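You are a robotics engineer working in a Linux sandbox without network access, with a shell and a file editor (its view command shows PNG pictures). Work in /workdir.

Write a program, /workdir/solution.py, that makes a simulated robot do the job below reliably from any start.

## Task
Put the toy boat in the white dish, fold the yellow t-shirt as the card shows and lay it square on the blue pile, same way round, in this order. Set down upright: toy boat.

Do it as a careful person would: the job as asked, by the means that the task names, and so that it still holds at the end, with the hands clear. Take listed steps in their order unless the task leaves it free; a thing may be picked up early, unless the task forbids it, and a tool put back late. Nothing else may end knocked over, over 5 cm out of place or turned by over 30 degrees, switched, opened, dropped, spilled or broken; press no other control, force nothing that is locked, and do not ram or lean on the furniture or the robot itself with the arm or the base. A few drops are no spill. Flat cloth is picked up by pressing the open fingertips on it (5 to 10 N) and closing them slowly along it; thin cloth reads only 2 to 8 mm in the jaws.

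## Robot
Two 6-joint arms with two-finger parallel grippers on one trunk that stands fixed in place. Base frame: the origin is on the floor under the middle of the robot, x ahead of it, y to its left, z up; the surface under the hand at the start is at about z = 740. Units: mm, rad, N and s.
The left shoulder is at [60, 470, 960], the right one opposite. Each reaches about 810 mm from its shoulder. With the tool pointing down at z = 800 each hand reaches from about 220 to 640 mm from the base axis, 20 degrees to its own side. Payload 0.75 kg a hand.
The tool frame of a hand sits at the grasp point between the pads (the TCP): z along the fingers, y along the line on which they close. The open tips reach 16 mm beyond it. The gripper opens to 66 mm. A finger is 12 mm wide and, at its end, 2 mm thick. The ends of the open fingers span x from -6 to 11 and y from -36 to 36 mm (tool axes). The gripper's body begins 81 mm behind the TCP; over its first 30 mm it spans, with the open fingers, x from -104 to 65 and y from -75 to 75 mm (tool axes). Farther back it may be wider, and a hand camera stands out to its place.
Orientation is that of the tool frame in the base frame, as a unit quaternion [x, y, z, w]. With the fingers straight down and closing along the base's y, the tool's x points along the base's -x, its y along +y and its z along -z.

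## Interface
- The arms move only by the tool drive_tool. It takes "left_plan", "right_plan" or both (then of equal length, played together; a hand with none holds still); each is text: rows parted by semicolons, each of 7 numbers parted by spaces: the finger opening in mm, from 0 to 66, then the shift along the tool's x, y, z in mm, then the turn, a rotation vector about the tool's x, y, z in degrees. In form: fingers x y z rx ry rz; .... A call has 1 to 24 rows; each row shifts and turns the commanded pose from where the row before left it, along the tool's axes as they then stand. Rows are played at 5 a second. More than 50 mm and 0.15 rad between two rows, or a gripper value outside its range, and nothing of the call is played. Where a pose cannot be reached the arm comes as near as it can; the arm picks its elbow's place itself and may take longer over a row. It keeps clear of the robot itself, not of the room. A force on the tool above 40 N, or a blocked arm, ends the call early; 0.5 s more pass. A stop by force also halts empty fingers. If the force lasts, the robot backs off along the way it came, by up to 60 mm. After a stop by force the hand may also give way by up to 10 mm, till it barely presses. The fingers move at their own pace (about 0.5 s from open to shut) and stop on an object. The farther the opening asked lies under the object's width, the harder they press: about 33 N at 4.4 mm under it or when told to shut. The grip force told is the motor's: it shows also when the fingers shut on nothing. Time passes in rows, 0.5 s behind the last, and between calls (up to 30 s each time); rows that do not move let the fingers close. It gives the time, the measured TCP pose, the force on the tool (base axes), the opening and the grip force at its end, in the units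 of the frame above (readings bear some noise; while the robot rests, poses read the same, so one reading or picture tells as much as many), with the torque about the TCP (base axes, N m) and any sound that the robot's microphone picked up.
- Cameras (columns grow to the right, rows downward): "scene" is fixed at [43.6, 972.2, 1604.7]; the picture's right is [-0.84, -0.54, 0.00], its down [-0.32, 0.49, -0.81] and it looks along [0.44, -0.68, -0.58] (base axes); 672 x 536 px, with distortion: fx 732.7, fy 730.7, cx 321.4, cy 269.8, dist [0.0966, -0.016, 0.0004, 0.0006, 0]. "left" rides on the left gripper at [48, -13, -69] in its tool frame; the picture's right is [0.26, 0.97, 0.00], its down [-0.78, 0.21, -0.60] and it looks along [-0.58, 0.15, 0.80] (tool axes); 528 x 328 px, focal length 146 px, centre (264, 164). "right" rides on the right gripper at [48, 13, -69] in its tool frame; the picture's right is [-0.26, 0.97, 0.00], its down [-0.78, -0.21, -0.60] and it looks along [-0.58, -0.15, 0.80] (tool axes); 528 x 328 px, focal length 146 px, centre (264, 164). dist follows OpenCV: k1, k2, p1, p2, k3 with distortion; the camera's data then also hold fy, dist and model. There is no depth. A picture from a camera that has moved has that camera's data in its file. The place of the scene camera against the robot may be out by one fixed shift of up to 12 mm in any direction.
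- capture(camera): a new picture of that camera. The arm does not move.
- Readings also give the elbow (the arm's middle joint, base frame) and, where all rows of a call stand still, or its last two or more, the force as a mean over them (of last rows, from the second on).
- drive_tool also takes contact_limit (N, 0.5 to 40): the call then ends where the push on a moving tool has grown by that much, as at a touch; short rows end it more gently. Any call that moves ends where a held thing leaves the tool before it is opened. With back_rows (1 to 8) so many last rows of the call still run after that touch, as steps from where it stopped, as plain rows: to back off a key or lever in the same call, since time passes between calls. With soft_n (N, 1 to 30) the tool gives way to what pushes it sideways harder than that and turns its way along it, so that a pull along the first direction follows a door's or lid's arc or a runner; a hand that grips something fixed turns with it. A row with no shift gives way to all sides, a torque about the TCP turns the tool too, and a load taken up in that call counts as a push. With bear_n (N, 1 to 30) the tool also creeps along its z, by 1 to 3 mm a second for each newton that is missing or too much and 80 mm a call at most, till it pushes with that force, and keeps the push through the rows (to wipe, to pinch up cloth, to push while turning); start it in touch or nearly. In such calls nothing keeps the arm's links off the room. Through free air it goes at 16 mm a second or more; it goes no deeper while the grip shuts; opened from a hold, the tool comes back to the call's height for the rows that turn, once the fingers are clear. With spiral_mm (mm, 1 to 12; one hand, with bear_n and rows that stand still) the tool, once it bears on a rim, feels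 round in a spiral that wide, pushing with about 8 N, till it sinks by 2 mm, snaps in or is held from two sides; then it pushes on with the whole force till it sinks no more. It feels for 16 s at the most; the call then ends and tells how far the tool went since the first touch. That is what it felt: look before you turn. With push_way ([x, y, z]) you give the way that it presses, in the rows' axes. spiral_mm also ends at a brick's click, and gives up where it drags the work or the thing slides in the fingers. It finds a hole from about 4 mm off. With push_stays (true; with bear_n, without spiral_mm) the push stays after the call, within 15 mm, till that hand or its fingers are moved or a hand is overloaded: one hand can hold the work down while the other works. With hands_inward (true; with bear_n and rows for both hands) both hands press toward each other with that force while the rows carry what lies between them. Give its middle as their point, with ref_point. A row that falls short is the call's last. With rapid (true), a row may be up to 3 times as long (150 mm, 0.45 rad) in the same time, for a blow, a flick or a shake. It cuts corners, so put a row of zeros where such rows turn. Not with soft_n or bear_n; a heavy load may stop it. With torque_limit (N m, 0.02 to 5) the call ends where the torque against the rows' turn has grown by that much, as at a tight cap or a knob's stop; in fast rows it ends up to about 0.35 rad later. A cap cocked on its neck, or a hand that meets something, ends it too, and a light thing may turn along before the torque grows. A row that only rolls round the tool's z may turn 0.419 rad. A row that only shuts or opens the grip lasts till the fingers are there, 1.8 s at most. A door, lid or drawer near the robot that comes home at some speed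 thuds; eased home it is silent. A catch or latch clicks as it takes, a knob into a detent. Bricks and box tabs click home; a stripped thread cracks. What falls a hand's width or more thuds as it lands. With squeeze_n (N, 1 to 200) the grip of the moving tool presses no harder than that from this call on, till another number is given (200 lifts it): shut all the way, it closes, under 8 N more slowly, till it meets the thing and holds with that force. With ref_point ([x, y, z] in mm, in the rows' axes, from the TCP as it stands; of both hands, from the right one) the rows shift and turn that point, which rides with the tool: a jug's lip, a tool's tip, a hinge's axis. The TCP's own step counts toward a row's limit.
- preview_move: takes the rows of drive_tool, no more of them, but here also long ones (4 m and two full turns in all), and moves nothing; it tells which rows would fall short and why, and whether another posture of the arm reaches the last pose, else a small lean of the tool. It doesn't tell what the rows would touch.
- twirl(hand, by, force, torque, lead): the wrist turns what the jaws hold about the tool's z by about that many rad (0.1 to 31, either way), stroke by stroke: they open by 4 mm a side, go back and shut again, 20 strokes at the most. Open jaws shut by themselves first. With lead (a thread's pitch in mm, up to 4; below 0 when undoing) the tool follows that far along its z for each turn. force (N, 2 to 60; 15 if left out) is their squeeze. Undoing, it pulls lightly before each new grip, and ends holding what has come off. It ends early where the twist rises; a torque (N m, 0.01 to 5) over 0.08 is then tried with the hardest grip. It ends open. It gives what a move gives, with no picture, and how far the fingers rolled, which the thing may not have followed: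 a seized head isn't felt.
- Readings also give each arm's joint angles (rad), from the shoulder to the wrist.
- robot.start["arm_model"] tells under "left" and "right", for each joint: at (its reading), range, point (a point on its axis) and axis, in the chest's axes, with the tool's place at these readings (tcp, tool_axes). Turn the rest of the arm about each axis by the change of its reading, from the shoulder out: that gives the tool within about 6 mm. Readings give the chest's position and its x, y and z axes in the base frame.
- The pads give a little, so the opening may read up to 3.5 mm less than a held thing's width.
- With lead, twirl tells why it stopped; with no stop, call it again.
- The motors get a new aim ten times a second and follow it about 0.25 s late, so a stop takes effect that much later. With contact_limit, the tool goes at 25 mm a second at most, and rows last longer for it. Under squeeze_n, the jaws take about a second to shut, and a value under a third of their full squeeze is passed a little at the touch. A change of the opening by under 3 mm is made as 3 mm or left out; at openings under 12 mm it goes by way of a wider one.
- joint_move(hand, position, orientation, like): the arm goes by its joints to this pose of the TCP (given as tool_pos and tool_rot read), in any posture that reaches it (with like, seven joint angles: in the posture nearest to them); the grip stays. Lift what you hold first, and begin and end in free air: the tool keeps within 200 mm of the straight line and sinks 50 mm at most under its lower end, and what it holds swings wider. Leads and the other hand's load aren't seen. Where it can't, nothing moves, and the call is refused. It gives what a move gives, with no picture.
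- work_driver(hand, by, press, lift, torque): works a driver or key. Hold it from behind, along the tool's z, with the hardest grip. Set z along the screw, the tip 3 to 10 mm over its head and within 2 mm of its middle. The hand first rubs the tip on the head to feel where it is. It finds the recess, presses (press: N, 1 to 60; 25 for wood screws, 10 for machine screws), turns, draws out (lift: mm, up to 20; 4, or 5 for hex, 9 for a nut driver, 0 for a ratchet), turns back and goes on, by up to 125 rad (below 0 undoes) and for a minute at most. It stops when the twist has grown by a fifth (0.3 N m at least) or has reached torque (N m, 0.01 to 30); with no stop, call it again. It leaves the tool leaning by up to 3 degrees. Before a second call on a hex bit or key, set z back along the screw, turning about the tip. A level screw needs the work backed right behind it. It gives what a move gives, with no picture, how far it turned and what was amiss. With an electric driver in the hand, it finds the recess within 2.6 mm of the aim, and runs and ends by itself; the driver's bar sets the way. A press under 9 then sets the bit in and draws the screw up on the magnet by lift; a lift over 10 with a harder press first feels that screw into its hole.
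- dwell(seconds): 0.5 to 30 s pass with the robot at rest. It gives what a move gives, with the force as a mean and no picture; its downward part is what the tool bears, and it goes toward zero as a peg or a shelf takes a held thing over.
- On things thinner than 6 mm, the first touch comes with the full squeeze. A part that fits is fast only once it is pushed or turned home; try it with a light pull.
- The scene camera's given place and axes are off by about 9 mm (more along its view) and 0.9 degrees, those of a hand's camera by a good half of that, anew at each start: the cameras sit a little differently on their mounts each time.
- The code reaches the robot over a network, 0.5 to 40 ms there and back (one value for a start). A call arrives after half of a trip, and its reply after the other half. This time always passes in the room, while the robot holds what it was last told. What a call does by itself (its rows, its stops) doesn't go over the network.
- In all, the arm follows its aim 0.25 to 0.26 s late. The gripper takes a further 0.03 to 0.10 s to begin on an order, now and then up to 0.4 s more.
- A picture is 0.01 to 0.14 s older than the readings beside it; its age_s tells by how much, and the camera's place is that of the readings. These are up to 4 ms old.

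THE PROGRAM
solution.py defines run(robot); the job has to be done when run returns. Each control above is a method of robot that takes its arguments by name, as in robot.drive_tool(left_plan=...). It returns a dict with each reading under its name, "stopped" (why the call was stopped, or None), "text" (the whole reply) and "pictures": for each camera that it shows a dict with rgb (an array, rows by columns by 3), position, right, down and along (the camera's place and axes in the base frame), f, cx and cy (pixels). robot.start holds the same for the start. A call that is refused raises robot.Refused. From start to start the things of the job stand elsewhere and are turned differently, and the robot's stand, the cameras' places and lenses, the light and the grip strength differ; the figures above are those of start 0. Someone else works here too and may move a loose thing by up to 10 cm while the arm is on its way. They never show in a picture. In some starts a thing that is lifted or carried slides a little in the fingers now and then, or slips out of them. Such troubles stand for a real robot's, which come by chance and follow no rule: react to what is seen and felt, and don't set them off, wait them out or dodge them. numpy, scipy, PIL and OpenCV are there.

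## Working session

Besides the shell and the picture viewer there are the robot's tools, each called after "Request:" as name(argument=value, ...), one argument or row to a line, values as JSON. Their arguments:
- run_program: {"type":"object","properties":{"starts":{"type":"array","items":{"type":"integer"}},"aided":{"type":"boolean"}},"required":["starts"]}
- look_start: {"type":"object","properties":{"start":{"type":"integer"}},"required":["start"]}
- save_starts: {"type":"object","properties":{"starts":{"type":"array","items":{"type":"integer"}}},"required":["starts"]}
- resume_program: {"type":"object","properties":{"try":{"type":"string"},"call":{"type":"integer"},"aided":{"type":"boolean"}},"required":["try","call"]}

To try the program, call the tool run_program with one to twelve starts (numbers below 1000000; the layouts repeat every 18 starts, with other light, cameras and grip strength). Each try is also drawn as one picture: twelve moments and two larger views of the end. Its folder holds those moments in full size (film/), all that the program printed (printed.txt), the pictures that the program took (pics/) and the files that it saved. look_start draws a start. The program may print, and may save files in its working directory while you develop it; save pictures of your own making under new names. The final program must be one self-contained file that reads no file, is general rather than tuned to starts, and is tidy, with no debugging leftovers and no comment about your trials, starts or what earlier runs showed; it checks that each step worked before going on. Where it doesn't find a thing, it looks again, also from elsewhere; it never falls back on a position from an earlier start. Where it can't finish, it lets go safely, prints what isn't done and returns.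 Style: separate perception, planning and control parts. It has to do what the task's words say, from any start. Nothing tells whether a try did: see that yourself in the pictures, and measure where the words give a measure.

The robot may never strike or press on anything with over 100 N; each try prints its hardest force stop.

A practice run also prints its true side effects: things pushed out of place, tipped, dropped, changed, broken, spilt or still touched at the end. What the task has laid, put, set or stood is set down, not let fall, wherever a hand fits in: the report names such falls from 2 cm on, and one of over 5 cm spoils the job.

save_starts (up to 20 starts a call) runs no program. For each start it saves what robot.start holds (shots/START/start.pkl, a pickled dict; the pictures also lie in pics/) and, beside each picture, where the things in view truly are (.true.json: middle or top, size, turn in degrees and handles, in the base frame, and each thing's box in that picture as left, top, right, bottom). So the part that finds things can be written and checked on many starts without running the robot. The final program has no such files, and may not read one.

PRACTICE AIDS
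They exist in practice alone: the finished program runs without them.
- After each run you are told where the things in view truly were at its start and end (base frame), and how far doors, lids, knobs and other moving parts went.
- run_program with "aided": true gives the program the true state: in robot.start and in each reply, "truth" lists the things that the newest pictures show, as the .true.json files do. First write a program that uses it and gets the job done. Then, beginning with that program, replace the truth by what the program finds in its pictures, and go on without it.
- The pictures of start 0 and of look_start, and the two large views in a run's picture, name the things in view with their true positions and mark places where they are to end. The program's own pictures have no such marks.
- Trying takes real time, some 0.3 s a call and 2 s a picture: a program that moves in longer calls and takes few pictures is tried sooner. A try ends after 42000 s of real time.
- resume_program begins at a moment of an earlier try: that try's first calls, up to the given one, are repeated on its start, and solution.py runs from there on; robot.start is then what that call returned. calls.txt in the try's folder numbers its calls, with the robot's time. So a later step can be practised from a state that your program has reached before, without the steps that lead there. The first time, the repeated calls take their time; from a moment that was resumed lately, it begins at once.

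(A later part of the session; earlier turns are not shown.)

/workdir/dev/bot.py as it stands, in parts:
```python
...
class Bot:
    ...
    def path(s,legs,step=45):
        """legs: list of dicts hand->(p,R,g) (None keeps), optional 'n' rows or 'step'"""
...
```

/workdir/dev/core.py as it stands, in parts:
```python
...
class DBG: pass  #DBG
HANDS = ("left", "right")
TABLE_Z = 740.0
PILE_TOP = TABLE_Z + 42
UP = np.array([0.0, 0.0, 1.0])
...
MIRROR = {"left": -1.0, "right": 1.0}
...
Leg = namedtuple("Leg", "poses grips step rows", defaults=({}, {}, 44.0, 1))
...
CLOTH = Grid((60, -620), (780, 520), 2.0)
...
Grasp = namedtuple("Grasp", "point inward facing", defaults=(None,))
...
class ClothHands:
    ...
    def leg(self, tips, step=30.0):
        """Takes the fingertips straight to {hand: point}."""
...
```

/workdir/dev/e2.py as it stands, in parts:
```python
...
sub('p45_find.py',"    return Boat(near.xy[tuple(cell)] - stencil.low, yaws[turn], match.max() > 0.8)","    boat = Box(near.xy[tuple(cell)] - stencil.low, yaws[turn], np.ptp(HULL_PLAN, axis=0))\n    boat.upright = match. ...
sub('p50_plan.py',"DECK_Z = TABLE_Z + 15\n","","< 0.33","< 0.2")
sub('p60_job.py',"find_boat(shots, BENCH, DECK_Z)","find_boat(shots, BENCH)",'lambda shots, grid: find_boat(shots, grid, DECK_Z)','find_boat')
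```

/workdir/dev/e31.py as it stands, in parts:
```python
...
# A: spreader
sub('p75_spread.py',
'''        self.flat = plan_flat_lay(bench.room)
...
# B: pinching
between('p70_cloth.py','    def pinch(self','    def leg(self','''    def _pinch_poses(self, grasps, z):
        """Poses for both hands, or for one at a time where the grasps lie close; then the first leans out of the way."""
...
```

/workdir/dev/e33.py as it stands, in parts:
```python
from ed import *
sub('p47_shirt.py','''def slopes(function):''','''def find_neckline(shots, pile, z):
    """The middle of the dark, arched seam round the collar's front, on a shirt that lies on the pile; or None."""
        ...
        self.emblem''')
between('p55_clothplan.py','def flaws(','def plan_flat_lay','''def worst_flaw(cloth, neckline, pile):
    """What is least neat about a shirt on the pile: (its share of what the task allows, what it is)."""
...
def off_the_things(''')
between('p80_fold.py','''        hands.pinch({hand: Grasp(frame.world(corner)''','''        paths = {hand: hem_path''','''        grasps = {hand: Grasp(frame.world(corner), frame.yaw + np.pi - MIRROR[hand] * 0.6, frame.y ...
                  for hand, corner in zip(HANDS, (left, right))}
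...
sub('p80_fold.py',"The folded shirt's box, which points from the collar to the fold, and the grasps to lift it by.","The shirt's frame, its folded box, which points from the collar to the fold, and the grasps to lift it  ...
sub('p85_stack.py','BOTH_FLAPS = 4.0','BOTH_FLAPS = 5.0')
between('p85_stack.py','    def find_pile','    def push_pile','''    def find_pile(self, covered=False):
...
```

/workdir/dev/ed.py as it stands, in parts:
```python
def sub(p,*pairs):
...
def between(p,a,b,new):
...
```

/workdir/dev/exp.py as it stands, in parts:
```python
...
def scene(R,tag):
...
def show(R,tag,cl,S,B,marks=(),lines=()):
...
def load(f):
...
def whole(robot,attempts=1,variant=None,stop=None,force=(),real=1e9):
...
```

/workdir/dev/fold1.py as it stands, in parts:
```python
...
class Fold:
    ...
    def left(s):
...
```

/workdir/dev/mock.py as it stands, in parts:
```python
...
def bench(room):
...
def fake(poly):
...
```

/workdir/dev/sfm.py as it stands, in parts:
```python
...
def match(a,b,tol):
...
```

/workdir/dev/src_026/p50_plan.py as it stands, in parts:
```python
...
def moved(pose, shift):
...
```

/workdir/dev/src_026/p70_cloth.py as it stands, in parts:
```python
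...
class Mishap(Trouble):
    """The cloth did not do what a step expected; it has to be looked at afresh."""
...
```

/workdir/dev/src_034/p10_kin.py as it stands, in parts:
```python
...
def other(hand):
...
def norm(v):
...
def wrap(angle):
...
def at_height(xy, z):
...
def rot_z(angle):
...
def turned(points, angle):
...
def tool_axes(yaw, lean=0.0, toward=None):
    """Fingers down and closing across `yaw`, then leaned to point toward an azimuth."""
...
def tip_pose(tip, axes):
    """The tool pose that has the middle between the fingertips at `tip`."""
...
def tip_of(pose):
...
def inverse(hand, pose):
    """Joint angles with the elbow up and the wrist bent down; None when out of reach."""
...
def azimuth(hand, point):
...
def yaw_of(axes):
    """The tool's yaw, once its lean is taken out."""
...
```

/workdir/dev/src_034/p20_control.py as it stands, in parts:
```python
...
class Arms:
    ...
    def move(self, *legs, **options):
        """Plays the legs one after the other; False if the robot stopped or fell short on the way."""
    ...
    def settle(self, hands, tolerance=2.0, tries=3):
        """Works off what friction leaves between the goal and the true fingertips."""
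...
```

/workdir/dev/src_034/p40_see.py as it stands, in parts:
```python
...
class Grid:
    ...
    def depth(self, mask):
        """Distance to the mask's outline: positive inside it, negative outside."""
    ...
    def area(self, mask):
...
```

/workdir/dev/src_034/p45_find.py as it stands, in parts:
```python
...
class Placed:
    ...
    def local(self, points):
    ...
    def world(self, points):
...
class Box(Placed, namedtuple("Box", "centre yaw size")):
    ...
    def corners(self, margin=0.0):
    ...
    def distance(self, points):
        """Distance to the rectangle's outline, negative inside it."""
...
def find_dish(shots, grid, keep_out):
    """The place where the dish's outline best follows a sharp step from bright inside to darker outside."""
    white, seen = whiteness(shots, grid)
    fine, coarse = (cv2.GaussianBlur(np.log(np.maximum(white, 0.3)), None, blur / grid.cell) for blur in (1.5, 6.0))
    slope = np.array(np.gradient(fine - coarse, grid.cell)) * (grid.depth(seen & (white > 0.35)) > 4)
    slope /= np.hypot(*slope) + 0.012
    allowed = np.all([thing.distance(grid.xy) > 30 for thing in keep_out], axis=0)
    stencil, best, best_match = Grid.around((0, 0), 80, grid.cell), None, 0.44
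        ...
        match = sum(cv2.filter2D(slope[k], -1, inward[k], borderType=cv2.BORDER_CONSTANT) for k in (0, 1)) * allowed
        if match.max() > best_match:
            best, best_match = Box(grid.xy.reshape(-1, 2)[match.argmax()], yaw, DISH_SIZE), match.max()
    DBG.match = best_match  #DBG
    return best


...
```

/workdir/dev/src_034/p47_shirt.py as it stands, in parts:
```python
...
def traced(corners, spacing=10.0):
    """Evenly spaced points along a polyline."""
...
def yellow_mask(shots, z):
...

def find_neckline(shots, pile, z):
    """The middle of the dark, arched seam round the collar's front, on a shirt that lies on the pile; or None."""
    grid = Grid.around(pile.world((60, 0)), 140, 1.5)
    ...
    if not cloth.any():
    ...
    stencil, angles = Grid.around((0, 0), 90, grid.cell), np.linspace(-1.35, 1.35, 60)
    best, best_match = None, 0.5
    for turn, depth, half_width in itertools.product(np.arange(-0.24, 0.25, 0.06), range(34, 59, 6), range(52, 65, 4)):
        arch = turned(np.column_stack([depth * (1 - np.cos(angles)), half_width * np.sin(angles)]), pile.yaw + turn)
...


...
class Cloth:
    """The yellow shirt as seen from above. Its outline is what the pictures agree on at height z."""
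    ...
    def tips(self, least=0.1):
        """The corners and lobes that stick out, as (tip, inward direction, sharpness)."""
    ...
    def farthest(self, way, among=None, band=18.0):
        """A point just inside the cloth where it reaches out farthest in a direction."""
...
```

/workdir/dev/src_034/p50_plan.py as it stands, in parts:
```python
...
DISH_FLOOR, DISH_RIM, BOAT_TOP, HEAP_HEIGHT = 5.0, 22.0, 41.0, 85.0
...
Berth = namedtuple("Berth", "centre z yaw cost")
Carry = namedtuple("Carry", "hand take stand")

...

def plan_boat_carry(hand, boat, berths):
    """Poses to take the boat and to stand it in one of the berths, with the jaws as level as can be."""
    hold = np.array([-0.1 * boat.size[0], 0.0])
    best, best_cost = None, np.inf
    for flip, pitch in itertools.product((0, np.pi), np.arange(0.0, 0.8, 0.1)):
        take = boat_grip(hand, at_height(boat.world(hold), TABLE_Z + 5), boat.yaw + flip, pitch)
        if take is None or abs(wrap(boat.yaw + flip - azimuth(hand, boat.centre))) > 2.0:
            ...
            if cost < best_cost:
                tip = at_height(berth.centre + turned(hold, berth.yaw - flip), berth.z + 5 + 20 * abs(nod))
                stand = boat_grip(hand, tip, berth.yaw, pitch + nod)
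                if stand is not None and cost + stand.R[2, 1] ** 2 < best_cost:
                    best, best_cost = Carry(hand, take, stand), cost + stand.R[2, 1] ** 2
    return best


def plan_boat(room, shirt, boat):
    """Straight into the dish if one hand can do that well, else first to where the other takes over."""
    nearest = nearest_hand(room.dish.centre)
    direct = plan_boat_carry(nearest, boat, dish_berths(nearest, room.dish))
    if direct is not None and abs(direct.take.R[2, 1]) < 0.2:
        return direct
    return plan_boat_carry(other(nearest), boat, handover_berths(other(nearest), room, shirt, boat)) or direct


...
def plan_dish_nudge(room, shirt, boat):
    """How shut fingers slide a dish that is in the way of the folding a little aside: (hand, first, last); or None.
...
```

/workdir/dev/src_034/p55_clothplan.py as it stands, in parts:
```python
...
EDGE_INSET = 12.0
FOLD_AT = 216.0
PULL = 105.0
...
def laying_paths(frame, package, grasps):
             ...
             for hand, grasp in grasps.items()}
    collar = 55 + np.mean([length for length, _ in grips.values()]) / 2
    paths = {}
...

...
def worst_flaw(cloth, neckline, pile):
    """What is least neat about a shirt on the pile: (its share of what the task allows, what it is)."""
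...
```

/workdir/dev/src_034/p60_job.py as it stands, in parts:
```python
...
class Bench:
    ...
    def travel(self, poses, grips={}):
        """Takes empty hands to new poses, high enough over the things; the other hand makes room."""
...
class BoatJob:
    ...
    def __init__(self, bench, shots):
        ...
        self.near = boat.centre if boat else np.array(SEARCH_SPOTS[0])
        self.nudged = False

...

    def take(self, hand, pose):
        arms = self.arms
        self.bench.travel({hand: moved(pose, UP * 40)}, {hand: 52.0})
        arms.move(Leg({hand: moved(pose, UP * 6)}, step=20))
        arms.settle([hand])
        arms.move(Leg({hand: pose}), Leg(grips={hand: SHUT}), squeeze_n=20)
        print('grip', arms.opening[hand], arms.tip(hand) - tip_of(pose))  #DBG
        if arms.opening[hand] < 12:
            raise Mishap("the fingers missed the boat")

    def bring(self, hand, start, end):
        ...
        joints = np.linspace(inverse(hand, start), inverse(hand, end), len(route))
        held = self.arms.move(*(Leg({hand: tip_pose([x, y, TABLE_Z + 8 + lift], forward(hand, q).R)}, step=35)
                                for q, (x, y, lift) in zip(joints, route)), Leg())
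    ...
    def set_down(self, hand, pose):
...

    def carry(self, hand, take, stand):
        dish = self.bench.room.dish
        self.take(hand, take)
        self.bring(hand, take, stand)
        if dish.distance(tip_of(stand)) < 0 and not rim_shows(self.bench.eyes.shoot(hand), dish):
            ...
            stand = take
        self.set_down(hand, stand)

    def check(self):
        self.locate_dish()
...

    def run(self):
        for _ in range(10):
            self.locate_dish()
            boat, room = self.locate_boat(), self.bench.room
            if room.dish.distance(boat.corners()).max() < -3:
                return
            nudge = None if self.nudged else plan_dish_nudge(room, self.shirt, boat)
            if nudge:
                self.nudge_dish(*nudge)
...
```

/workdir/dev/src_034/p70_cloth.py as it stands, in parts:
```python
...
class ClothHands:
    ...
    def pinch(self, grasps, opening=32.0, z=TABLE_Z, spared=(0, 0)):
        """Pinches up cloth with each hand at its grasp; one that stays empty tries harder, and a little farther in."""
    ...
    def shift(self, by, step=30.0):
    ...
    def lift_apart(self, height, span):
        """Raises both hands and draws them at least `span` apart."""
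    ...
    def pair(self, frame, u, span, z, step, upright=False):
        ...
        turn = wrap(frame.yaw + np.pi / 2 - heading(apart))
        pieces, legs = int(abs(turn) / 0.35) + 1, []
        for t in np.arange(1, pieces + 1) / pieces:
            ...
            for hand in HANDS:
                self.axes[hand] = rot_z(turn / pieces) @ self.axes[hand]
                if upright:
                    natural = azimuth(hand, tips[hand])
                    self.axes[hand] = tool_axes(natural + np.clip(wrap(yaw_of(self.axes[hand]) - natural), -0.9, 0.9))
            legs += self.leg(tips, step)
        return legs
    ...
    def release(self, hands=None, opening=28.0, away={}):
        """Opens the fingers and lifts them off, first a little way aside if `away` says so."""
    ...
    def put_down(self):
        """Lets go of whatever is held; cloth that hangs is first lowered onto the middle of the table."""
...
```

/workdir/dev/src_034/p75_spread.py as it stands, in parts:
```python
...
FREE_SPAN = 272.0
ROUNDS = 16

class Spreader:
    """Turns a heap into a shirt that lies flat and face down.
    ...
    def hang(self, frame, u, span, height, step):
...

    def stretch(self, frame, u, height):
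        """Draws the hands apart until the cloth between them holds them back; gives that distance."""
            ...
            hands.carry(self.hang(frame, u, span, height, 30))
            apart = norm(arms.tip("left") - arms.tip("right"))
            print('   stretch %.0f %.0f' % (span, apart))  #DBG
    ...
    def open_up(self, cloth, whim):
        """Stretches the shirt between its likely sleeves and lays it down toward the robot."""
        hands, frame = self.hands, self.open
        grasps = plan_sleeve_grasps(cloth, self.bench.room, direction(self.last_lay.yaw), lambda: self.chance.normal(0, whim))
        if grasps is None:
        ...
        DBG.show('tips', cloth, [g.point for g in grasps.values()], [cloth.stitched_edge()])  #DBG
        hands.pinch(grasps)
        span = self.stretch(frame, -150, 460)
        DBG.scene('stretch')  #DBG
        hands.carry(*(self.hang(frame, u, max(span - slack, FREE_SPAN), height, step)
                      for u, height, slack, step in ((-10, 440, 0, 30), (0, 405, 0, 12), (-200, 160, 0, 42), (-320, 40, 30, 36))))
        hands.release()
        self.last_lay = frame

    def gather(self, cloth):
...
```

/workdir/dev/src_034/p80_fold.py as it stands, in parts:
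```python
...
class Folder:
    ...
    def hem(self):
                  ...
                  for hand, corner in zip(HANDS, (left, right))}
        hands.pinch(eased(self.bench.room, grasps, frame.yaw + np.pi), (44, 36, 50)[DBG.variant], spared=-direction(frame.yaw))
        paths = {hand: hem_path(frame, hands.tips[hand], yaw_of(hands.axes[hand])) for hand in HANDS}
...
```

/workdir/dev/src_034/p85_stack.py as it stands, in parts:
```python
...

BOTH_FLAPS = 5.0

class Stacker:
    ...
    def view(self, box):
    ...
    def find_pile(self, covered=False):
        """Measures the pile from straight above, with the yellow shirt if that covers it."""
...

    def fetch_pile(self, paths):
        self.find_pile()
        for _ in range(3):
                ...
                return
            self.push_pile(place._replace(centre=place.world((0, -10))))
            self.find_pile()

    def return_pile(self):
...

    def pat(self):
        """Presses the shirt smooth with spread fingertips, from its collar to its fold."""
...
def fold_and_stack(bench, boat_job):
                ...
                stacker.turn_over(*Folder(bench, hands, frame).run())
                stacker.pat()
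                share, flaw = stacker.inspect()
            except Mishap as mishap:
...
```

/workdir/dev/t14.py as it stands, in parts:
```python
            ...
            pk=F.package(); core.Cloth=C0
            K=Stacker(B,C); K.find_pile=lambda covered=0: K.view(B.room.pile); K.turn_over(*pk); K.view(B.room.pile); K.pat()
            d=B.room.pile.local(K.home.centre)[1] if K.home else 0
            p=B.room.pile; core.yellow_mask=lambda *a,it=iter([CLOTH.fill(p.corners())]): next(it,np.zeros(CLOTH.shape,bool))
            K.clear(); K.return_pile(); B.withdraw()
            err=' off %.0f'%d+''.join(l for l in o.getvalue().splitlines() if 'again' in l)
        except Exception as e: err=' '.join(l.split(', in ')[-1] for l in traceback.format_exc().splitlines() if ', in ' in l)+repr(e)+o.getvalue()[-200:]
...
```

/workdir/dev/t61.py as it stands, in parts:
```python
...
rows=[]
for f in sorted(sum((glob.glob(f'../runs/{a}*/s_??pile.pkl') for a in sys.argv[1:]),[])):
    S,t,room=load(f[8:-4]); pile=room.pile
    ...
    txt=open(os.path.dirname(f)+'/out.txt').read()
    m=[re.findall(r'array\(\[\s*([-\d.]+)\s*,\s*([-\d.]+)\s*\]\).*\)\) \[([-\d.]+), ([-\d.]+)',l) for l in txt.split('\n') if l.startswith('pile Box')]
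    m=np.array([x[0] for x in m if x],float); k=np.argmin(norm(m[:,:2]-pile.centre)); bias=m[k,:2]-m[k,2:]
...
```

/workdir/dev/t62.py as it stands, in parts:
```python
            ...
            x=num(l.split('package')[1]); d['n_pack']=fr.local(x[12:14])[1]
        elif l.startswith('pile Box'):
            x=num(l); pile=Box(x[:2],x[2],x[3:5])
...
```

View /tmp/m.png

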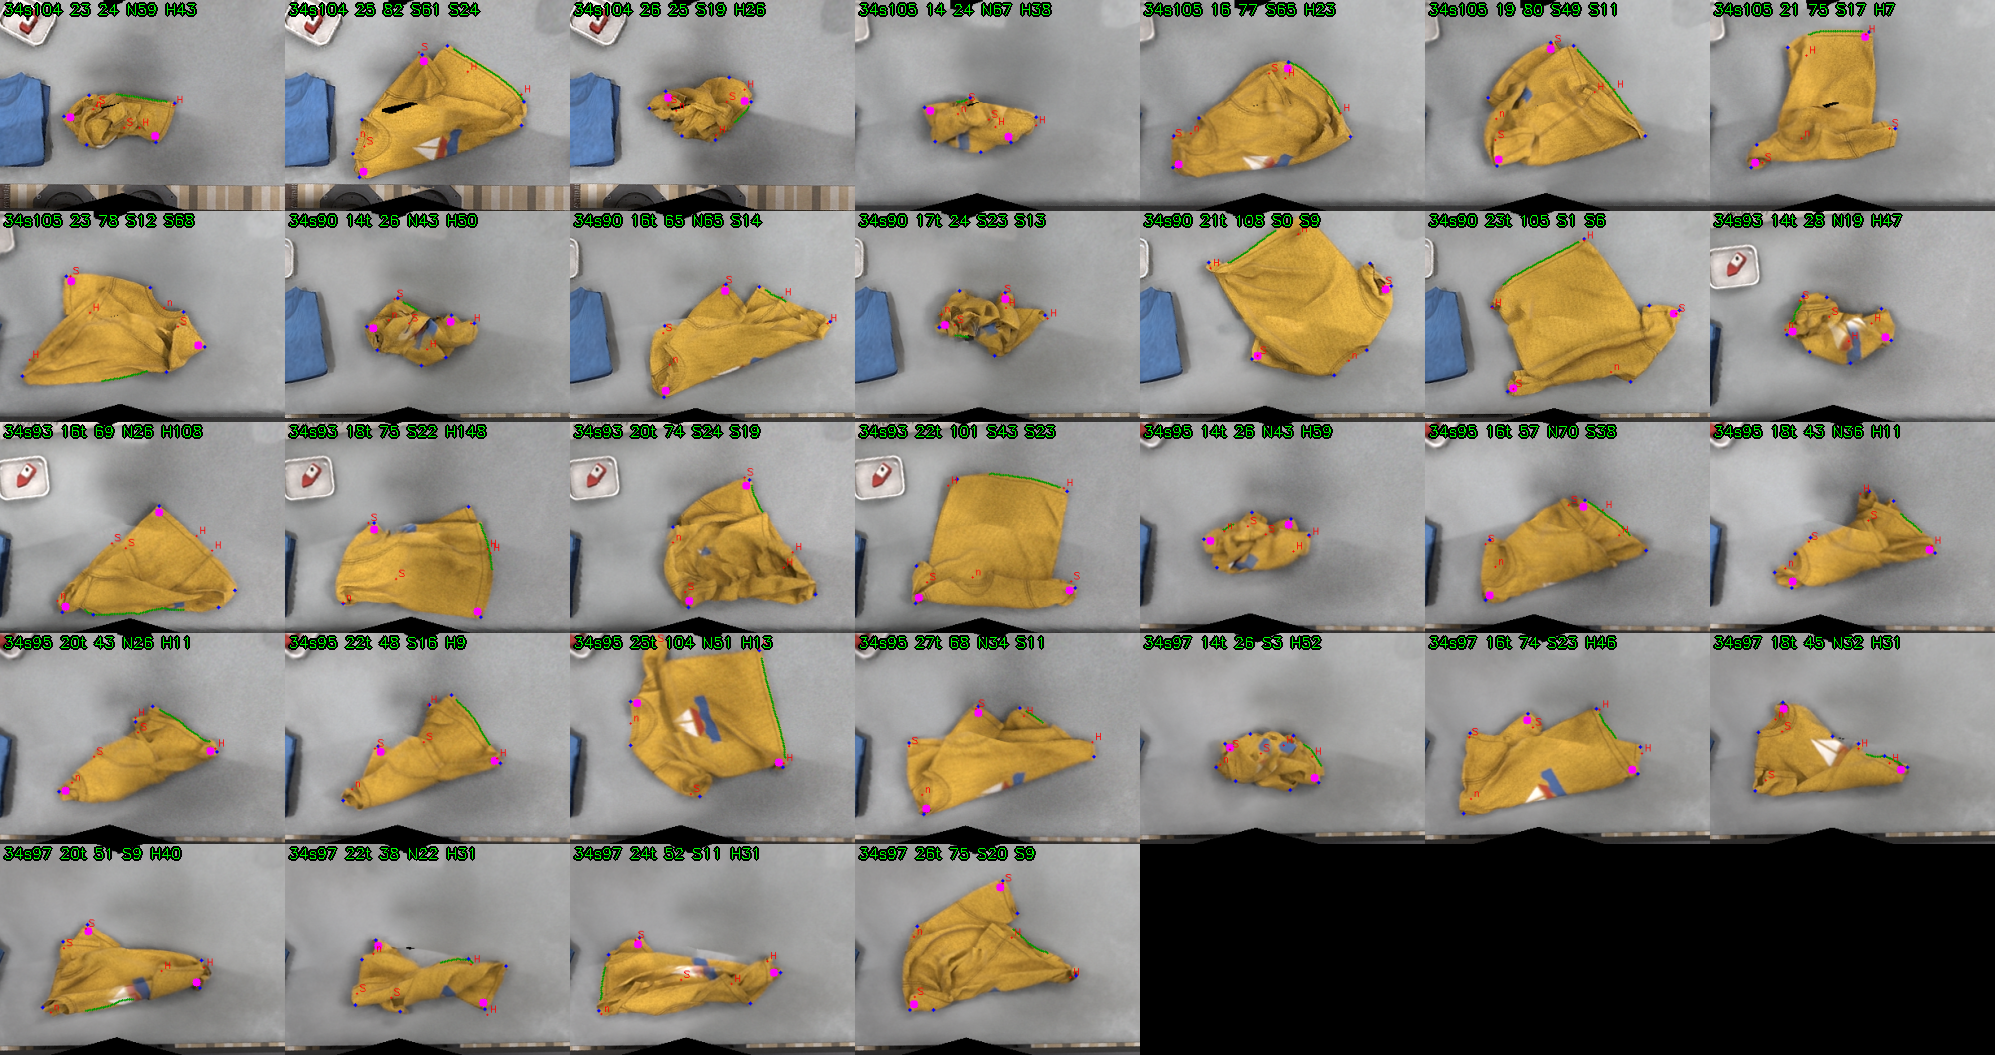

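```bash
cd /workdir/dev; cat ed.py; cat > e1.py <<'E'
from ed import *
sub('p80_fold.py','(44, 36, 50)[DBG.variant]','44')
sub('p55_clothplan.py','FOLD_AT = 216.0','FOLD_AT = 218.0','collar = 55 +','collar = 57 +')
# boat
sub('p50_plan.py','Carry = namedtuple("Carry", "hand take stand")','Carry = namedtuple("Carry", "hand take stand opening")\nHold = namedtuple("Hold", "point height opening")\nBY_HULL, BY_CABIN = Hold((-6.0, 0.0), 5.0, 52.0), Hold((-9.0, 0.0), 19.0, 36.0)',
'''def plan_boat_carry(hand, boat, berths):
    """Poses to take the boat and to stand it in one of the berths, with the jaws as level as can be."""
    hold = np.array([-0.1 * boat.size[0], 0.0])
''','''def plan_boat_carry(hand, dish, boat, berths):
    """Poses to take the boat and to stand it in one of the berths, with the jaws as level as can be.

    Where the dish's wall leaves a finger no room beside the hull, the boat is taken by its cabin.
    """
    beside = boat.world([(u, v) for u in (-16, 4) for v in range(-36, 37, 4)])
    hold, height, opening = BY_CABIN if np.abs(dish.distance(beside) + 3).min() < 4 else BY_HULL
    ground = TABLE_Z + DISH_FLOOR * (dish.distance(boat.centre) < 0)
''','at_height(boat.world(hold), TABLE_Z + 5)','at_height(boat.world(hold), ground + height)','berth.z + 5 + 20','berth.z + height + 20','Carry(hand, take, stand), cost','Carry(hand, take, stand, opening), cost',
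'plan_boat_carry(nearest, boat,','plan_boat_carry(nearest, room.dish, boat,',
'    if direct is not None and abs(direct.take.R[2, 1]) < 0.2:','    if room.dish.distance(boat.centre) < 0 or direct is not None and abs(direct.take.R[2, 1]) < 0.2:',
'plan_boat_carry(other(nearest), boat,','plan_boat_carry(other(nearest), room.dish, boat,')
sub('p60_job.py','self.nudged = False','self.nudged = self.stood = False',
'def take(self, hand, pose):','def take(self, hand, pose, opening):','{hand: 52.0})','{hand: opening})',
'''        arms.move(Leg({hand: moved(pose, UP * 6)}, step=20))
        arms.settle([hand])
        arms.move(Leg({hand: pose}), Leg(grips''','''        if not arms.move(Leg({hand: moved(pose, UP * 6)}, step=12)):
            raise Mishap("something is in the fingers' way")
        arms.settle([hand])
        arms.move(Leg({hand: pose}), Leg(grips''',
'''        if arms.opening[hand] < 12:
            raise Mishap("the fingers missed the boat")''','''        if not 12 < arms.opening[hand] < 38:
            raise Mishap("the fingers missed the boat")''',
'''        held = self.arms.move(*(Leg({hand: tip_pose([x, y, TABLE_Z + 8 + lift]''','''        ground = min(tip_of(start)[2], tip_of(end)[2]) + 2
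        held = self.arms.move(*(Leg({hand: tip_pose([x, y, ground + lift]''',
'def carry(self, hand, take, stand):','def carry(self, hand, take, stand, opening):',
'        self.take(hand, take)\n','        self.stood = False\n        self.take(hand, take, opening)\n',
'        self.set_down(hand, stand)\n','        self.set_down(hand, stand)\n        self.stood = True\n',
'''            if room.dish.distance(boat.corners()).max() < -3:
                return
            nudge = None if self.nudged else plan_dish_nudge(room, self.shirt, boat)
''','''            in_dish = room.dish.distance(boat.world(HULL_PLAN)).max() < 6
            if in_dish and (self.stood or plan_boat(room, self.shirt, boat) is None):
                return
            nudge = None if self.nudged or in_dish else plan_dish_nudge(room, self.shirt, boat)
''','''    def run(self):
        for _ in range(10):''','''    def run(self):
        """Goes on until the boat is seen in the dish; one that has slipped into it is stood there afresh."""
        for _ in range(10):''')
# yaw
sub('p70_cloth.py','''                self.axes[hand] = rot_z(turn / pieces) @ self.axes[hand]
                if upright:
                    natural = azimuth(hand, tips[hand])
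                    self.axes[hand] = tool_axes(natural + np.clip(wrap(yaw_of(self.axes[hand]) - natural), -0.9, 0.9))
''','''                twist = wrap(yaw_of(self.axes[hand]) - azimuth(hand, tips[hand]))
                axes = rot_z(np.clip(twist + turn / pieces, -most_twist, most_twist) - twist) @ self.axes[hand]
                self.axes[hand] = tool_axes(yaw_of(axes)) if upright else axes
''','pieces, legs = int(abs(turn) / 0.35) + 1, []','pieces, most_twist, legs = int(abs(turn) / 0.35) + 1, 0.9 if upright else 1.45, []')
# spreading
sub('p75_spread.py','''        hands, frame = self.hands, self.open
        grasps = plan_sleeve''','''        grasps = plan_sleeve''','''        hands.pinch(grasps)
        span = self.stretch(frame, -150, 460)
        DBG.scene('stretch')  #DBG
        hands.carry(*(self.hang(frame, u, max(span - slack, FREE_SPAN), height, step)
                      for u, height, slack, step in ((-10, 440, 0, 30), (0, 405, 0, 12), (-200, 160, 0, 42), (-320, 40, 30, 36))))
        hands.release()
        self.last_lay = frame
''','''        self.hands.pinch(grasps)
        self.lay_open(self.stretch())
''','Stretches the shirt between its likely sleeves and lays it down toward the robot.','Stretches the shirt between its likely sleeves and lays it down.','ROUNDS = 16','ROUNDS = 20')
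between('p75_spread.py','    def stretch(','            apart = norm(arms.tip','''    def hang_up(self, span):
        self.hands.carry(self.hands.lift_apart(100, span), self.hang(self.open, -150, span, 460, 44))

    def lay_open(self, span):
        """Lays the hanging shirt down toward the robot."""
        DBG.scene('stretch')  #DBG
        self.hands.carry(*(self.hang(self.open, u, span * share, height, step) for u, height, share, step
                           in ((-10, 440, 1, 30), (0, 405, 1, 12), (-200, 160, 1, 42), (-320, 40, 0.94, 36))))
        self.hands.release()
        self.last_lay = self.open

    def stretch(self):
        """Draws the hands apart until the cloth between them holds them back; gives that distance."""
        hands, arms = self.hands, self.arms
        self.hang_up(max(hands.span(), FREE_SPAN))
        for span in np.arange(hands.span() + 25, 600, 25):
            hands.carry(self.hang(self.open, -150, span, 460, 30))
''')
sub('p85_stack.py','BOTH_FLAPS = 5.0','BOTH_FLAPS = 6.0',
'''    def fetch_pile(self, paths):
        self.find_pile()''','''    def fetch_pile(self, paths, covered=False):
        self.find_pile(covered)''','''(0, -10))))
            self.find_pile()''','''(0, -10))))
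            self.find_pile(covered)''')
E
python3 e1.py; sed -n '/def hang_up/,/def gather/p' src/p75_spread.py; grep -h "   stretch" ../runs/034_start{90,104,93}/out.txt | awk '{printf "%s/%s ", $2,$3} ' | fold -w 200
```

```text
def sub(p,*pairs):
    p='/workdir/dev/src/'+p; s=open(p).read()
    for a,b in zip(pairs[::2],pairs[1::2]):
        assert a in s,(p,a[:60]); s=s.replace(a,b,1)
    open(p,'w').write(s)
def between(p,a,b,new):
    p='/workdir/dev/src/'+p; s=open(p).read(); i=s.index(a); j=s.index(b,i) if b else len(s)
    open(p,'w').write(s[:i]+new+s[j:])
    def hang_up(self, span):
        self.hands.carry(self.hands.lift_apart(100, span), self.hang(self.open, -150, span, 460, 44))

    def lay_open(self, span):
        """Lays the hanging shirt down toward the robot."""
        DBG.scene('stretch')  #DBG
        self.hands.carry(*(self.hang(self.open, u, span * share, height, step) for u, height, share, step
                           in ((-10, 440, 1, 30), (0, 405, 1, 12), (-200, 160, 1, 42), (-320, 40, 0.94, 36))))
        self.hands.release()
        self.last_lay = self.open

    def stretch(self):
        """Draws the hands apart until the cloth between them holds them back; gives that distance."""
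        hands, arms = self.hands, self.arms
        self.hang_up(max(hands.span(), FREE_SPAN))
        for span in np.arange(hands.span() + 25, 600, 25):
            hands.carry(self.hang(self.open, -150, span, 460, 30))
            apart = norm(arms.tip("left") - arms.tip("right"))
            print('   stretch %.0f %.0f' % (span, apart))  #DBG
            if span - apart > 32:
                return apart + 6
        raise Mishap("there is no cloth between the hands")

    def open_up(self, cloth, whim):
        """Stretches the shirt between its likely sleeves and lays it down."""
        grasps = plan_sleeve_grasps(cloth, self.bench.room, direction(self.last_lay.yaw), lambda: self.chance.normal(0, whim))
        if grasps is None:
            return self.gather(cloth)
        DBG.show('tips', cloth, [g.point for g in grasps.values()], [cloth.stitched_edge()])  #DBG
        self.hands.pinch(grasps)
        self.lay_open(self.stretch())

    def gather(self, cloth):
297/288 322/311 347/334 372/360 397/386 422/409 447/433 472/453 497/468 522/482 297/293 322/319 347/342 372/367 397/390 422/409 447/426 472/439 305/299 330/325 355/345 380/362 405/377 297/287 322/314 
347/336 372/363 397/386 422/406 447/425 472/440 378/373 403/398 428/421 453/443 478/459 503/471 528/484 455/450 480/467 505/482 530/494 297/289 322/313 347/338 372/363 397/387 422/413 447/436 472/454 
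497/469 297/283 322/305 347/330 372/350 397/368 422/382 397/390 422/413 447/435 472/451 497/469 522/484 395/390 420/415 445/441 470/463 495/483 520/501 545/518 570/532 297/286 322/311 347/335 372/359 
397/386 422/409 447/434 472/455 497/469 522/487 334/321 359/338 384/352 297/291 322/315 347/340 372/367 397/389 422/410 447/427 472/442 497/454 354/348 379/366 404/382 429/394 398/394 423/414 448/431 
473/444 498/455 387/386 412/409 437/428 462/443 487/455 297/282 322/308 347/332 372/356 397/382 422/410 447/431 472/452 497/468 522/478 297/287 322/314 347/340 372/361 397/382 422/400 447/414 344/337 
369/355 394/373 419/393 444/405 344/334 369/360 394/380 419/401 444/417 469/432 334/326 359/349 384/372 409/392 434/409 459/422 394/383 419/400 444/412 
```

```bash
cd /workdir/dev; cat > e2.py <<'E'
from ed import *
between('p85_stack.py','    def pat(self):','# =====','''    def pat(self, spots):
        """Presses the shirt smooth with spread fingertips, at these (u, v) of the pile."""
        pile = self.bench.room.pile
        poses = [tip_pose(at_height(pile.world(spot), PILE_TOP + 9), tool_axes(pile.yaw)) for spot in spots]
        self.bench.travel({"left": moved(poses[0], UP * 60)}, {"left": 50.0})
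        for pose in poses:
            above = {"left": moved(pose, UP * 50)}
            self.arms.move(Leg(above), Leg(), Leg({"left": pose}, step=20), Leg(rows=2), Leg(above, step=30))

    def inspect(self):
        """The shirt on the pile, and its neckline."""
        pile = self.bench.room.pile
        shots = self.view(pile)
        cloth = Cloth(shots, self.bench.room, PILE_TOP + 16)
        DBG.show('pile', cloth, [], [traced(np.vstack([b.corners(), b.corners()[:1]])) for b in (pile,)])  #DBG
        return cloth, find_neckline(shots, pile, PILE_TOP + 16)

    def draw_collar(self, neckline, aside):
        """Draws the shirt's top layer sideways by the shoulder that leads."""
        hands, pile = self.hands, self.bench.room.pile
        shoulder = pile.local(neckline) + (-8, np.copysign(64, aside))
        hands.pinch({"left": Grasp(pile.world(shoulder), pile.yaw + DBG.close)}, DBG.wide, PILE_TOP + 4)
        hands.carry(hands.shift(UP * 14, 8), hands.shift(at_height(turned((0, aside), pile.yaw), 0), 8))
        self.arms.settle(["left"], tries=1)
        hands.release(opening=20)
        self.pat([shoulder + (0, aside - np.copysign(20, aside))])

    def neaten(self):
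        """Smooths the shirt and brings its collar to the middle; gives the worst flaw that is left."""
        pile = self.bench.room.pile
        self.pat([(u, v * (-1) ** row) for row, u in enumerate((55, 15, -22, -56, -88)) for v in (43, -43)])
        DBG.neaten(self)  #DBG
        for again in (True, True, False):
            cloth, neckline = self.inspect()
            flaw = worst_flaw(cloth, neckline, pile)
            if not again or neckline is None or flaw[0] < 0.55 or abs(pile.local(neckline)[1]) < 12:
                return flaw
            self.draw_collar(neckline, -pile.local(neckline)[1])

    def unfold(self):
        """Lifts the folded shirt off the pile by both shoulders, and lays it out face down."""
        self.fetch_pile({hand: np.array([(115, -60 * MIRROR[hand], TABLE_Z - PILE_TOP)]) for hand in HANDS}, covered=True)
        hands, pile, (cloth, _) = self.hands, self.bench.room.pile, self.inspect()
        spreader = Spreader(self.bench, hands)
        hands.pinch({hand: Grasp(cloth.farthest(turned((1, -MIRROR[hand]), pile.yaw), band=30), pile.yaw + np.pi)
                     for hand in HANDS}, z=PILE_TOP + 4)
        span = hands.span() + 10
        hands.carry(hands.shift(at_height(turned((-70, 0), pile.yaw), 160)), hands.shift(at_height(turned((-40, 0), pile.yaw), 140)))
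        spreader.hang_up(span)
        spreader.lay_open(span)

    def clear(self):
        """Takes the shirt off the pile, in an orderly way if it lies there whole."""
        hands = self.hands
        for orderly in (True, False, False, False):
            pile = self.bench.room.pile
            yellow = CLOTH.depth(yellow_mask(self.view(pile), PILE_TOP + 10)) > 14
            on_pile = yellow & (pile.distance(CLOTH.xy) < -22)
            if not on_pile.any():
                break
            try:
                if orderly and CLOTH.area(on_pile) > 16000:
                    self.unfold()
                else:
                    point = CLOTH.xy.reshape(-1, 2)[CLOTH.depth(on_pile).argmax()]
                    hands.pinch({"left": Grasp(point, pile.yaw + np.pi)}, 36, PILE_TOP)
                    hands.carry(hands.shift(UP * 120, 25), hands.leg({"left": at_height(pile.world((0, -40)), TABLE_Z + 470)}))
            except Mishap as mishap:
                print("Trying again:", mishap)
            hands.put_down()
        self.find_pile()
        self.return_pile()


''')
sub('p85_stack.py','''                stacker.pat()
                share, flaw = stacker.inspect()''','''                share, flaw = stacker.neaten()''')
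E
python3 e2.py; python3 build.py; cat > t64.py <<'E'
from exp import *
import glob,re,inspect
src=inspect.getsource(core.find_neckline).replace('best, best_match = None, 0.5','all_=[]').replace('        if match.max() > best_match:\n            best, best_match = grid.xy.reshape(-1, 2)[match.argmax()] + arch.mean(axis=0), match.max()','        p=grid.xy.reshape(-1, 2)[match.argmax()]; all_.append((match.max(),*p,*(p+arch.mean(axis=0)),*(p+(arch[0]+arch[-1])/2),turn,depth,half_width))').replace('return best','return np.array(all_)')
exec(src)
out=[]
for f in sorted(sum((glob.glob(f'../runs/{a}*/s_??pile.pkl') for a in sys.argv[1:]),[])):
    S,t,room=load(f[8:-4]); pile=room.pile
    txt=open(os.path.dirname(f)+'/out.txt').read()
    m=[re.findall(r'array\(\[\s*([-\d.]+)\s*,\s*([-\d.]+)\s*\]\).*\)\) \[([-\d.]+), ([-\d.]+)',l) for l in txt.split('\n') if l.startswith('pile Box')]
    m=np.array([x[0] for x in m if x],float); k=np.argmin(norm(m[:,:2]-pile.centre)); bias=m[k,:2]-m[k,2:]
    A=find_neckline(S,pile,PILE_TOP+16)
    if A[:,0].max()<0.5: continue
    b=A[A[:,0].argmax()]; w=np.exp((A[:,0]-b[0])/0.03); s=w@A/w.sum()
    tv=pile.local(np.array(t['neck'][:2])+bias)[1]
    r=[tv]+[tv-pile.local(x[i:i+2])[1] for x in (b,s) for i in (1,3,5)]; out.append(r); print(f[8:-8],np.round(r,1),b[[0,7,8,9]].round(2))
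out=np.array(out); print(out.mean(0).round(1),out.std(0).round(1))
E
python3 t64.py 032 033 034
```

```text
032_start54/s_13 [12.3 13.5 10.8  6.1  3.7  2.6  0.8] [ 0.7  0.2 40.  52. ]
032_start59/s_13 [-1.6 -3.8 -3.1 -1.9 -0.2 -0.2 -0.3] [ 0.8 -0.1 40.  52. ]
032_start61/s_15 [ 7.8 -2.2 -2.8 -3.8 -6.5 -6.2 -5.8] [ 0.7  0.1 34.  52. ]
032_start63/s_13 [10.3  0.2  0.2  0.2  1.2  1.   0.8] [ 0.8  0.  46.  56. ]
032_start64/s_13 [ 4.7  7.9  5.6  1.6 -2.3 -2.9 -3.9] [ 0.8  0.2 34.  52. ]
032_start68/s_13 [ 6.6  7.2  5.9  3.5  0.3 -0.1 -0.8] [ 0.7  0.1 40.  52. ]
032_start75/s_13 [-17.   10.1   8.4   5.4   3.8   3.    1.7] [ 0.8  0.2 34.  52. ]
033_start71/s_13 [27.7  1.9  0.5 -1.8 -0.2 -1.  -2.3] [ 0.7  0.1 40.  52. ]
033_start73/s_13 [ 11.  -10.2  -8.8  -6.4  -2.3  -2.5  -2.9] [ 0.8 -0.1 40.  52. ]
033_start74/s_13 [ 3.  12.8 10.7  7.2  6.5  5.5  3.7] [ 0.7  0.2 40.  52. ]
033_start78/s_13 [-22.5 -10.1  -8.3  -5.2  -5.6  -5.   -4. ] [ 0.8 -0.1 52.  56. ]
033_start80/s_13 [ 3.  -4.4 -3.4 -1.7 -2.9 -2.5 -1.8] [ 0.8 -0.1 58.  56. ]
033_start81/s_13 [ 3.6  0.9  0.1 -1.3  0.4 -0.3 -1.5] [ 0.8  0.1 46.  56. ]
033_start83/s_13 [15.2 -3.8 -3.8 -3.8 -3.2 -3.2 -3.2] [ 0.8  0.  40.  52. ]
033_start84/s_13 [ -2.3 -11.4  -9.   -4.9  -1.9  -1.6  -1.2] [ 0.7 -0.2 46.  52. ]
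033_start87/s_13 [62.8  1.1 -0.9 -4.5 -5.2 -6.1 -7.8] [ 0.5  0.2 40.  52. ]
033_start88/s_13 [20.1  3.2  2.5  1.3  3.   2.2  0.8] [ 0.8  0.1 40.  52. ]
034_start101/s_13 [ 2.4 -0.  -0.9 -2.4 -3.2 -3.2 -3.1] [ 0.8  0.1 52.  56. ]
034_start101/s_32 [-19.6  -3.9  -2.5  -0.1   3.4   3.4   3.4] [ 0.8 -0.1 40.  52. ]
034_start102/s_13 [8.2 8.5 6.9 4.2 4.5 3.7 2.5] [ 0.7  0.1 46.  52. ]
034_start102/s_31 [25.9 21.5 18.9 14.3 19.2 17.1 13.6] [ 0.8  0.2 52.  52. ]
034_start104/s_22 [-0.4  1.8  1.  -0.3  2.2  1.4  0. ] [ 0.8  0.1 46.  56. ]
034_start105/s_13 [-15.7   5.7   5.    3.8   7.4   6.3   4.4] [ 0.8  0.1 40.  52. ]
034_start105/s_35 [ 4.9 -0.  -0.7 -1.9 -2.6 -2.7 -2.9] [ 0.8  0.1 40.  52. ]
034_start106/s_15 [45.5  9.3  6.9  2.8  4.8  3.6  1.5] [ 0.7  0.2 46.  52. ]
034_start106/s_32 [26.9 11.7 10.9  9.5  8.8  8.8  8.7] [ 0.8  0.1 46.  52. ]
034_start90/s_13 [ 9.1  4.8  3.  -0.1 -1.7 -1.8 -1.8] [ 0.7  0.1 52.  56. ]
034_start90/s_37 [31.3 12.6  9.5  4.1  5.7  4.1  1.3] [ 0.7  0.2 46.  56. ]
034_start91/s_13 [-11.7  -7.   -5.2  -2.1  -2.5  -1.8  -0.6] [ 0.8 -0.1 52.  56. ]
034_start93/s_13 [-43.2  -5.2  -3.8  -1.4   0.7   1.    1.4] [ 0.7 -0.1 40.  52. ]
034_start93/s_34 [ 1.6 23.7 19.7 12.9 13.8 12.9 11.4] [ 0.7  0.2 58.  52. ]
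034_start95/s_13 [-28.3  -3.   -1.2   1.9   2.    2.4   3.2] [ 0.8 -0.1 52.  56. ]
034_start97/s_13 [16.4 -4.8 -4.8 -4.8 -3.7 -3.9 -4.3] [ 0.8  0.  46.  52. ]
034_start98/s_13 [17.2  5.6  4.1  1.3  2.   1.2 -0.2] [ 0.8  0.1 46.  56. ]
034_start98/s_32 [16.   9.1  7.5  4.8  5.6  4.8  3.5] [ 0.8  0.1 46.  52. ]
[6.6 3.  2.3 1.  1.6 1.1 0.4] [20.   8.3  7.   4.9  5.3  4.9  4.4]
```

```bash
cd /workdir/dev; cat > e3.py <<'E'
from ed import *
import re
sub('p47_shirt.py','+ arch.mean(axis=0), match.max()','+ (arch[0] + arch[-1]) / 2, match.max()','range(52, 65, 4)','range(48, 57, 4)',
'def find_neckline(shots, pile, z):\n    """The middle of the dark, arched seam round the collar\'s front, on a shirt that lies on the pile; or None."""',
'def find_collar(shots, pile, z):\n    """The collar\'s middle on a shirt that lies on the pile, by the dark, arched seam round its front; or None."""')
for f in ('p55_clothplan.py','p85_stack.py'):
    s=open('src/'+f).read().replace('find_neckline','find_collar').replace('its neckline','the middle of its collar').replace('neckline','collar'); open('src/'+f,'w').write(s)
sub('p85_stack.py','+ (-8, np.copysign(64, aside))','+ (-34, np.copysign(62, aside))')
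E
python3 e3.py; python3 build.py; cat >> exp.py <<'E'

def trial(K):
    R=DBG.R; DBG.close=(np.pi,np.pi/2)[R.no%2]; DBG.wide=(22,30,26)[R.no%3]
    if getattr(K,'tried',0) or not DBG.trial: return
    K.tried=1; pile=K.bench.room.pile; cloth,c=K.inspect(); worst_flaw(cloth,c,pile)
    if c is not None and abs(pile.local(c)[1])<14: K.draw_collar(c,np.copysign(28,pile.local(c)[1])-pile.local(c)[1])
DBG.neaten=trial; DBG.trial=False
E
python3 - <<'E'
s=open('t14.py').read()
s=s.replace("K.view(B.room.pile); K.pat()","K.view(B.room.pile); R.no=s; DBG.close=(np.pi,np.pi/2)[s%2]; DBG.wide=26; DBG.neaten=lambda K:0; it=iter([25,-25,0,0,0]); K.inspect=lambda: (K.view(B.room.pile),(fake(B.room.pile.world([(112,50),(85,93),(-110,93),(-110,-93),(85,-93),(112,-50)])),B.room.pile.world((95,next(it)))))[1]; core.worst_flaw=lambda *a:(1,''); K.neaten()")
s=s.replace("K.clear(); K.return_pile()","pp=K.push_pile; ds=[]; K.push_pile=lambda pl:(pp(pl),ds.append(round(K.home.local(pl.centre)[1]))); K.clear(); K.return_pile()").replace("err=' off %.0f'%d","err=' off %.0f %s q5 %.2f'%(d,ds,max(abs(inverse(h,p[h])[5]) for p in R.trace for h in HANDS))")
open('t14.py','w').write(s)
E
python3 t14.py 0; python3 t54.py | tail -20
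```

```text
0 [ 232.9 -229.2] 31 t 299 held 78 near 16 6.3  off 134 [-172, 0] q5 2.23
1 [ 231.6 -224.6] 30 t 299 held 81 near 15 5.9  off 46 [-92, 0] q5 2.36
2 [ 231.1 -241.9] 30 t 296 held 79 near 15 5.3  off 26 [-64, 0] q5 2.40
3 [ 220.8 -262.8] 33 t 288 held 81 near 12 5.6  off 0 [-50, 0] q5 2.62
4 [ 195.1 -244.8] 29 t 266 held 79 near 19 6.0  off 0 [] q5 2.47
5 [ 227.9 -228.3] 31 t 298 held 80 near 15 5.8  off 74 [-120, 0] q5 2.27
6 [ 234.3 -253.9] 33 t 287 held 80 near 15 5.3  off 0 [-26, 0] q5 2.42
7 [ 231.3 -234. ] 34 t 302 held 84 near 16 6.1  off 110 [-160, 0] q5 2.36Trying again: a move would make the hands meet
8 [ 225.7 -222.6] 31 t 305 held 80 near 15 6.0  off 170 [-216, 0] q5 2.47
9 [ 232.2 -238.6] 31 t 298 held 79 near 15 5.8  off 90 [-136, 0] q5 2.26
10 [ 230.1 -221.9] 30 t 300 held 79 near 15 5.8  off 94 [-136, 0] q5 2.43
11 [ 232.8 -239.3] 34 t 297 held 79 near 15 6.0  off 78 [-124, 0] q5 2.26
12 [ 223.2 -233.7] 33 t 287 held 79 near 16 5.9  off 0 [-46, 0] q5 2.26
13 [ 227.4 -229.4] 28 t 297 held 80 near 15 5.6  off 38 [-84, 0] q5 2.26
15 [ 234.  -234.7] 33 t 298 held 79 near 15 5.7  off 74 [-124, 0] q5 2.34
16 [ 210.1 -213.8] 29 t 301 held 81 near 15 5.9  off 82 [-124, 0] q5 2.39
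17 [ 223.1 -218.7] 32 t 299 held 80 near 16 5.9  off 126 [-164, 0] q5 2.39
14 [ 229.5 -237.6] 31 t 266 held 80 near 25 5.3  off 0 [] q5 2.74Traceback (most recent call last):
  File "/workdir/dev/t54.py", line 8, in <module>
    m=re.search(r'^boat (Box.*\)) \[',open(d+'/out.txt').read(),re.M); boat=eval(m[1],{'Box':Box,'array':np.array,'np':np})
                                                                                 ~^^^
TypeError: 'NoneType' object is not subscriptable
```

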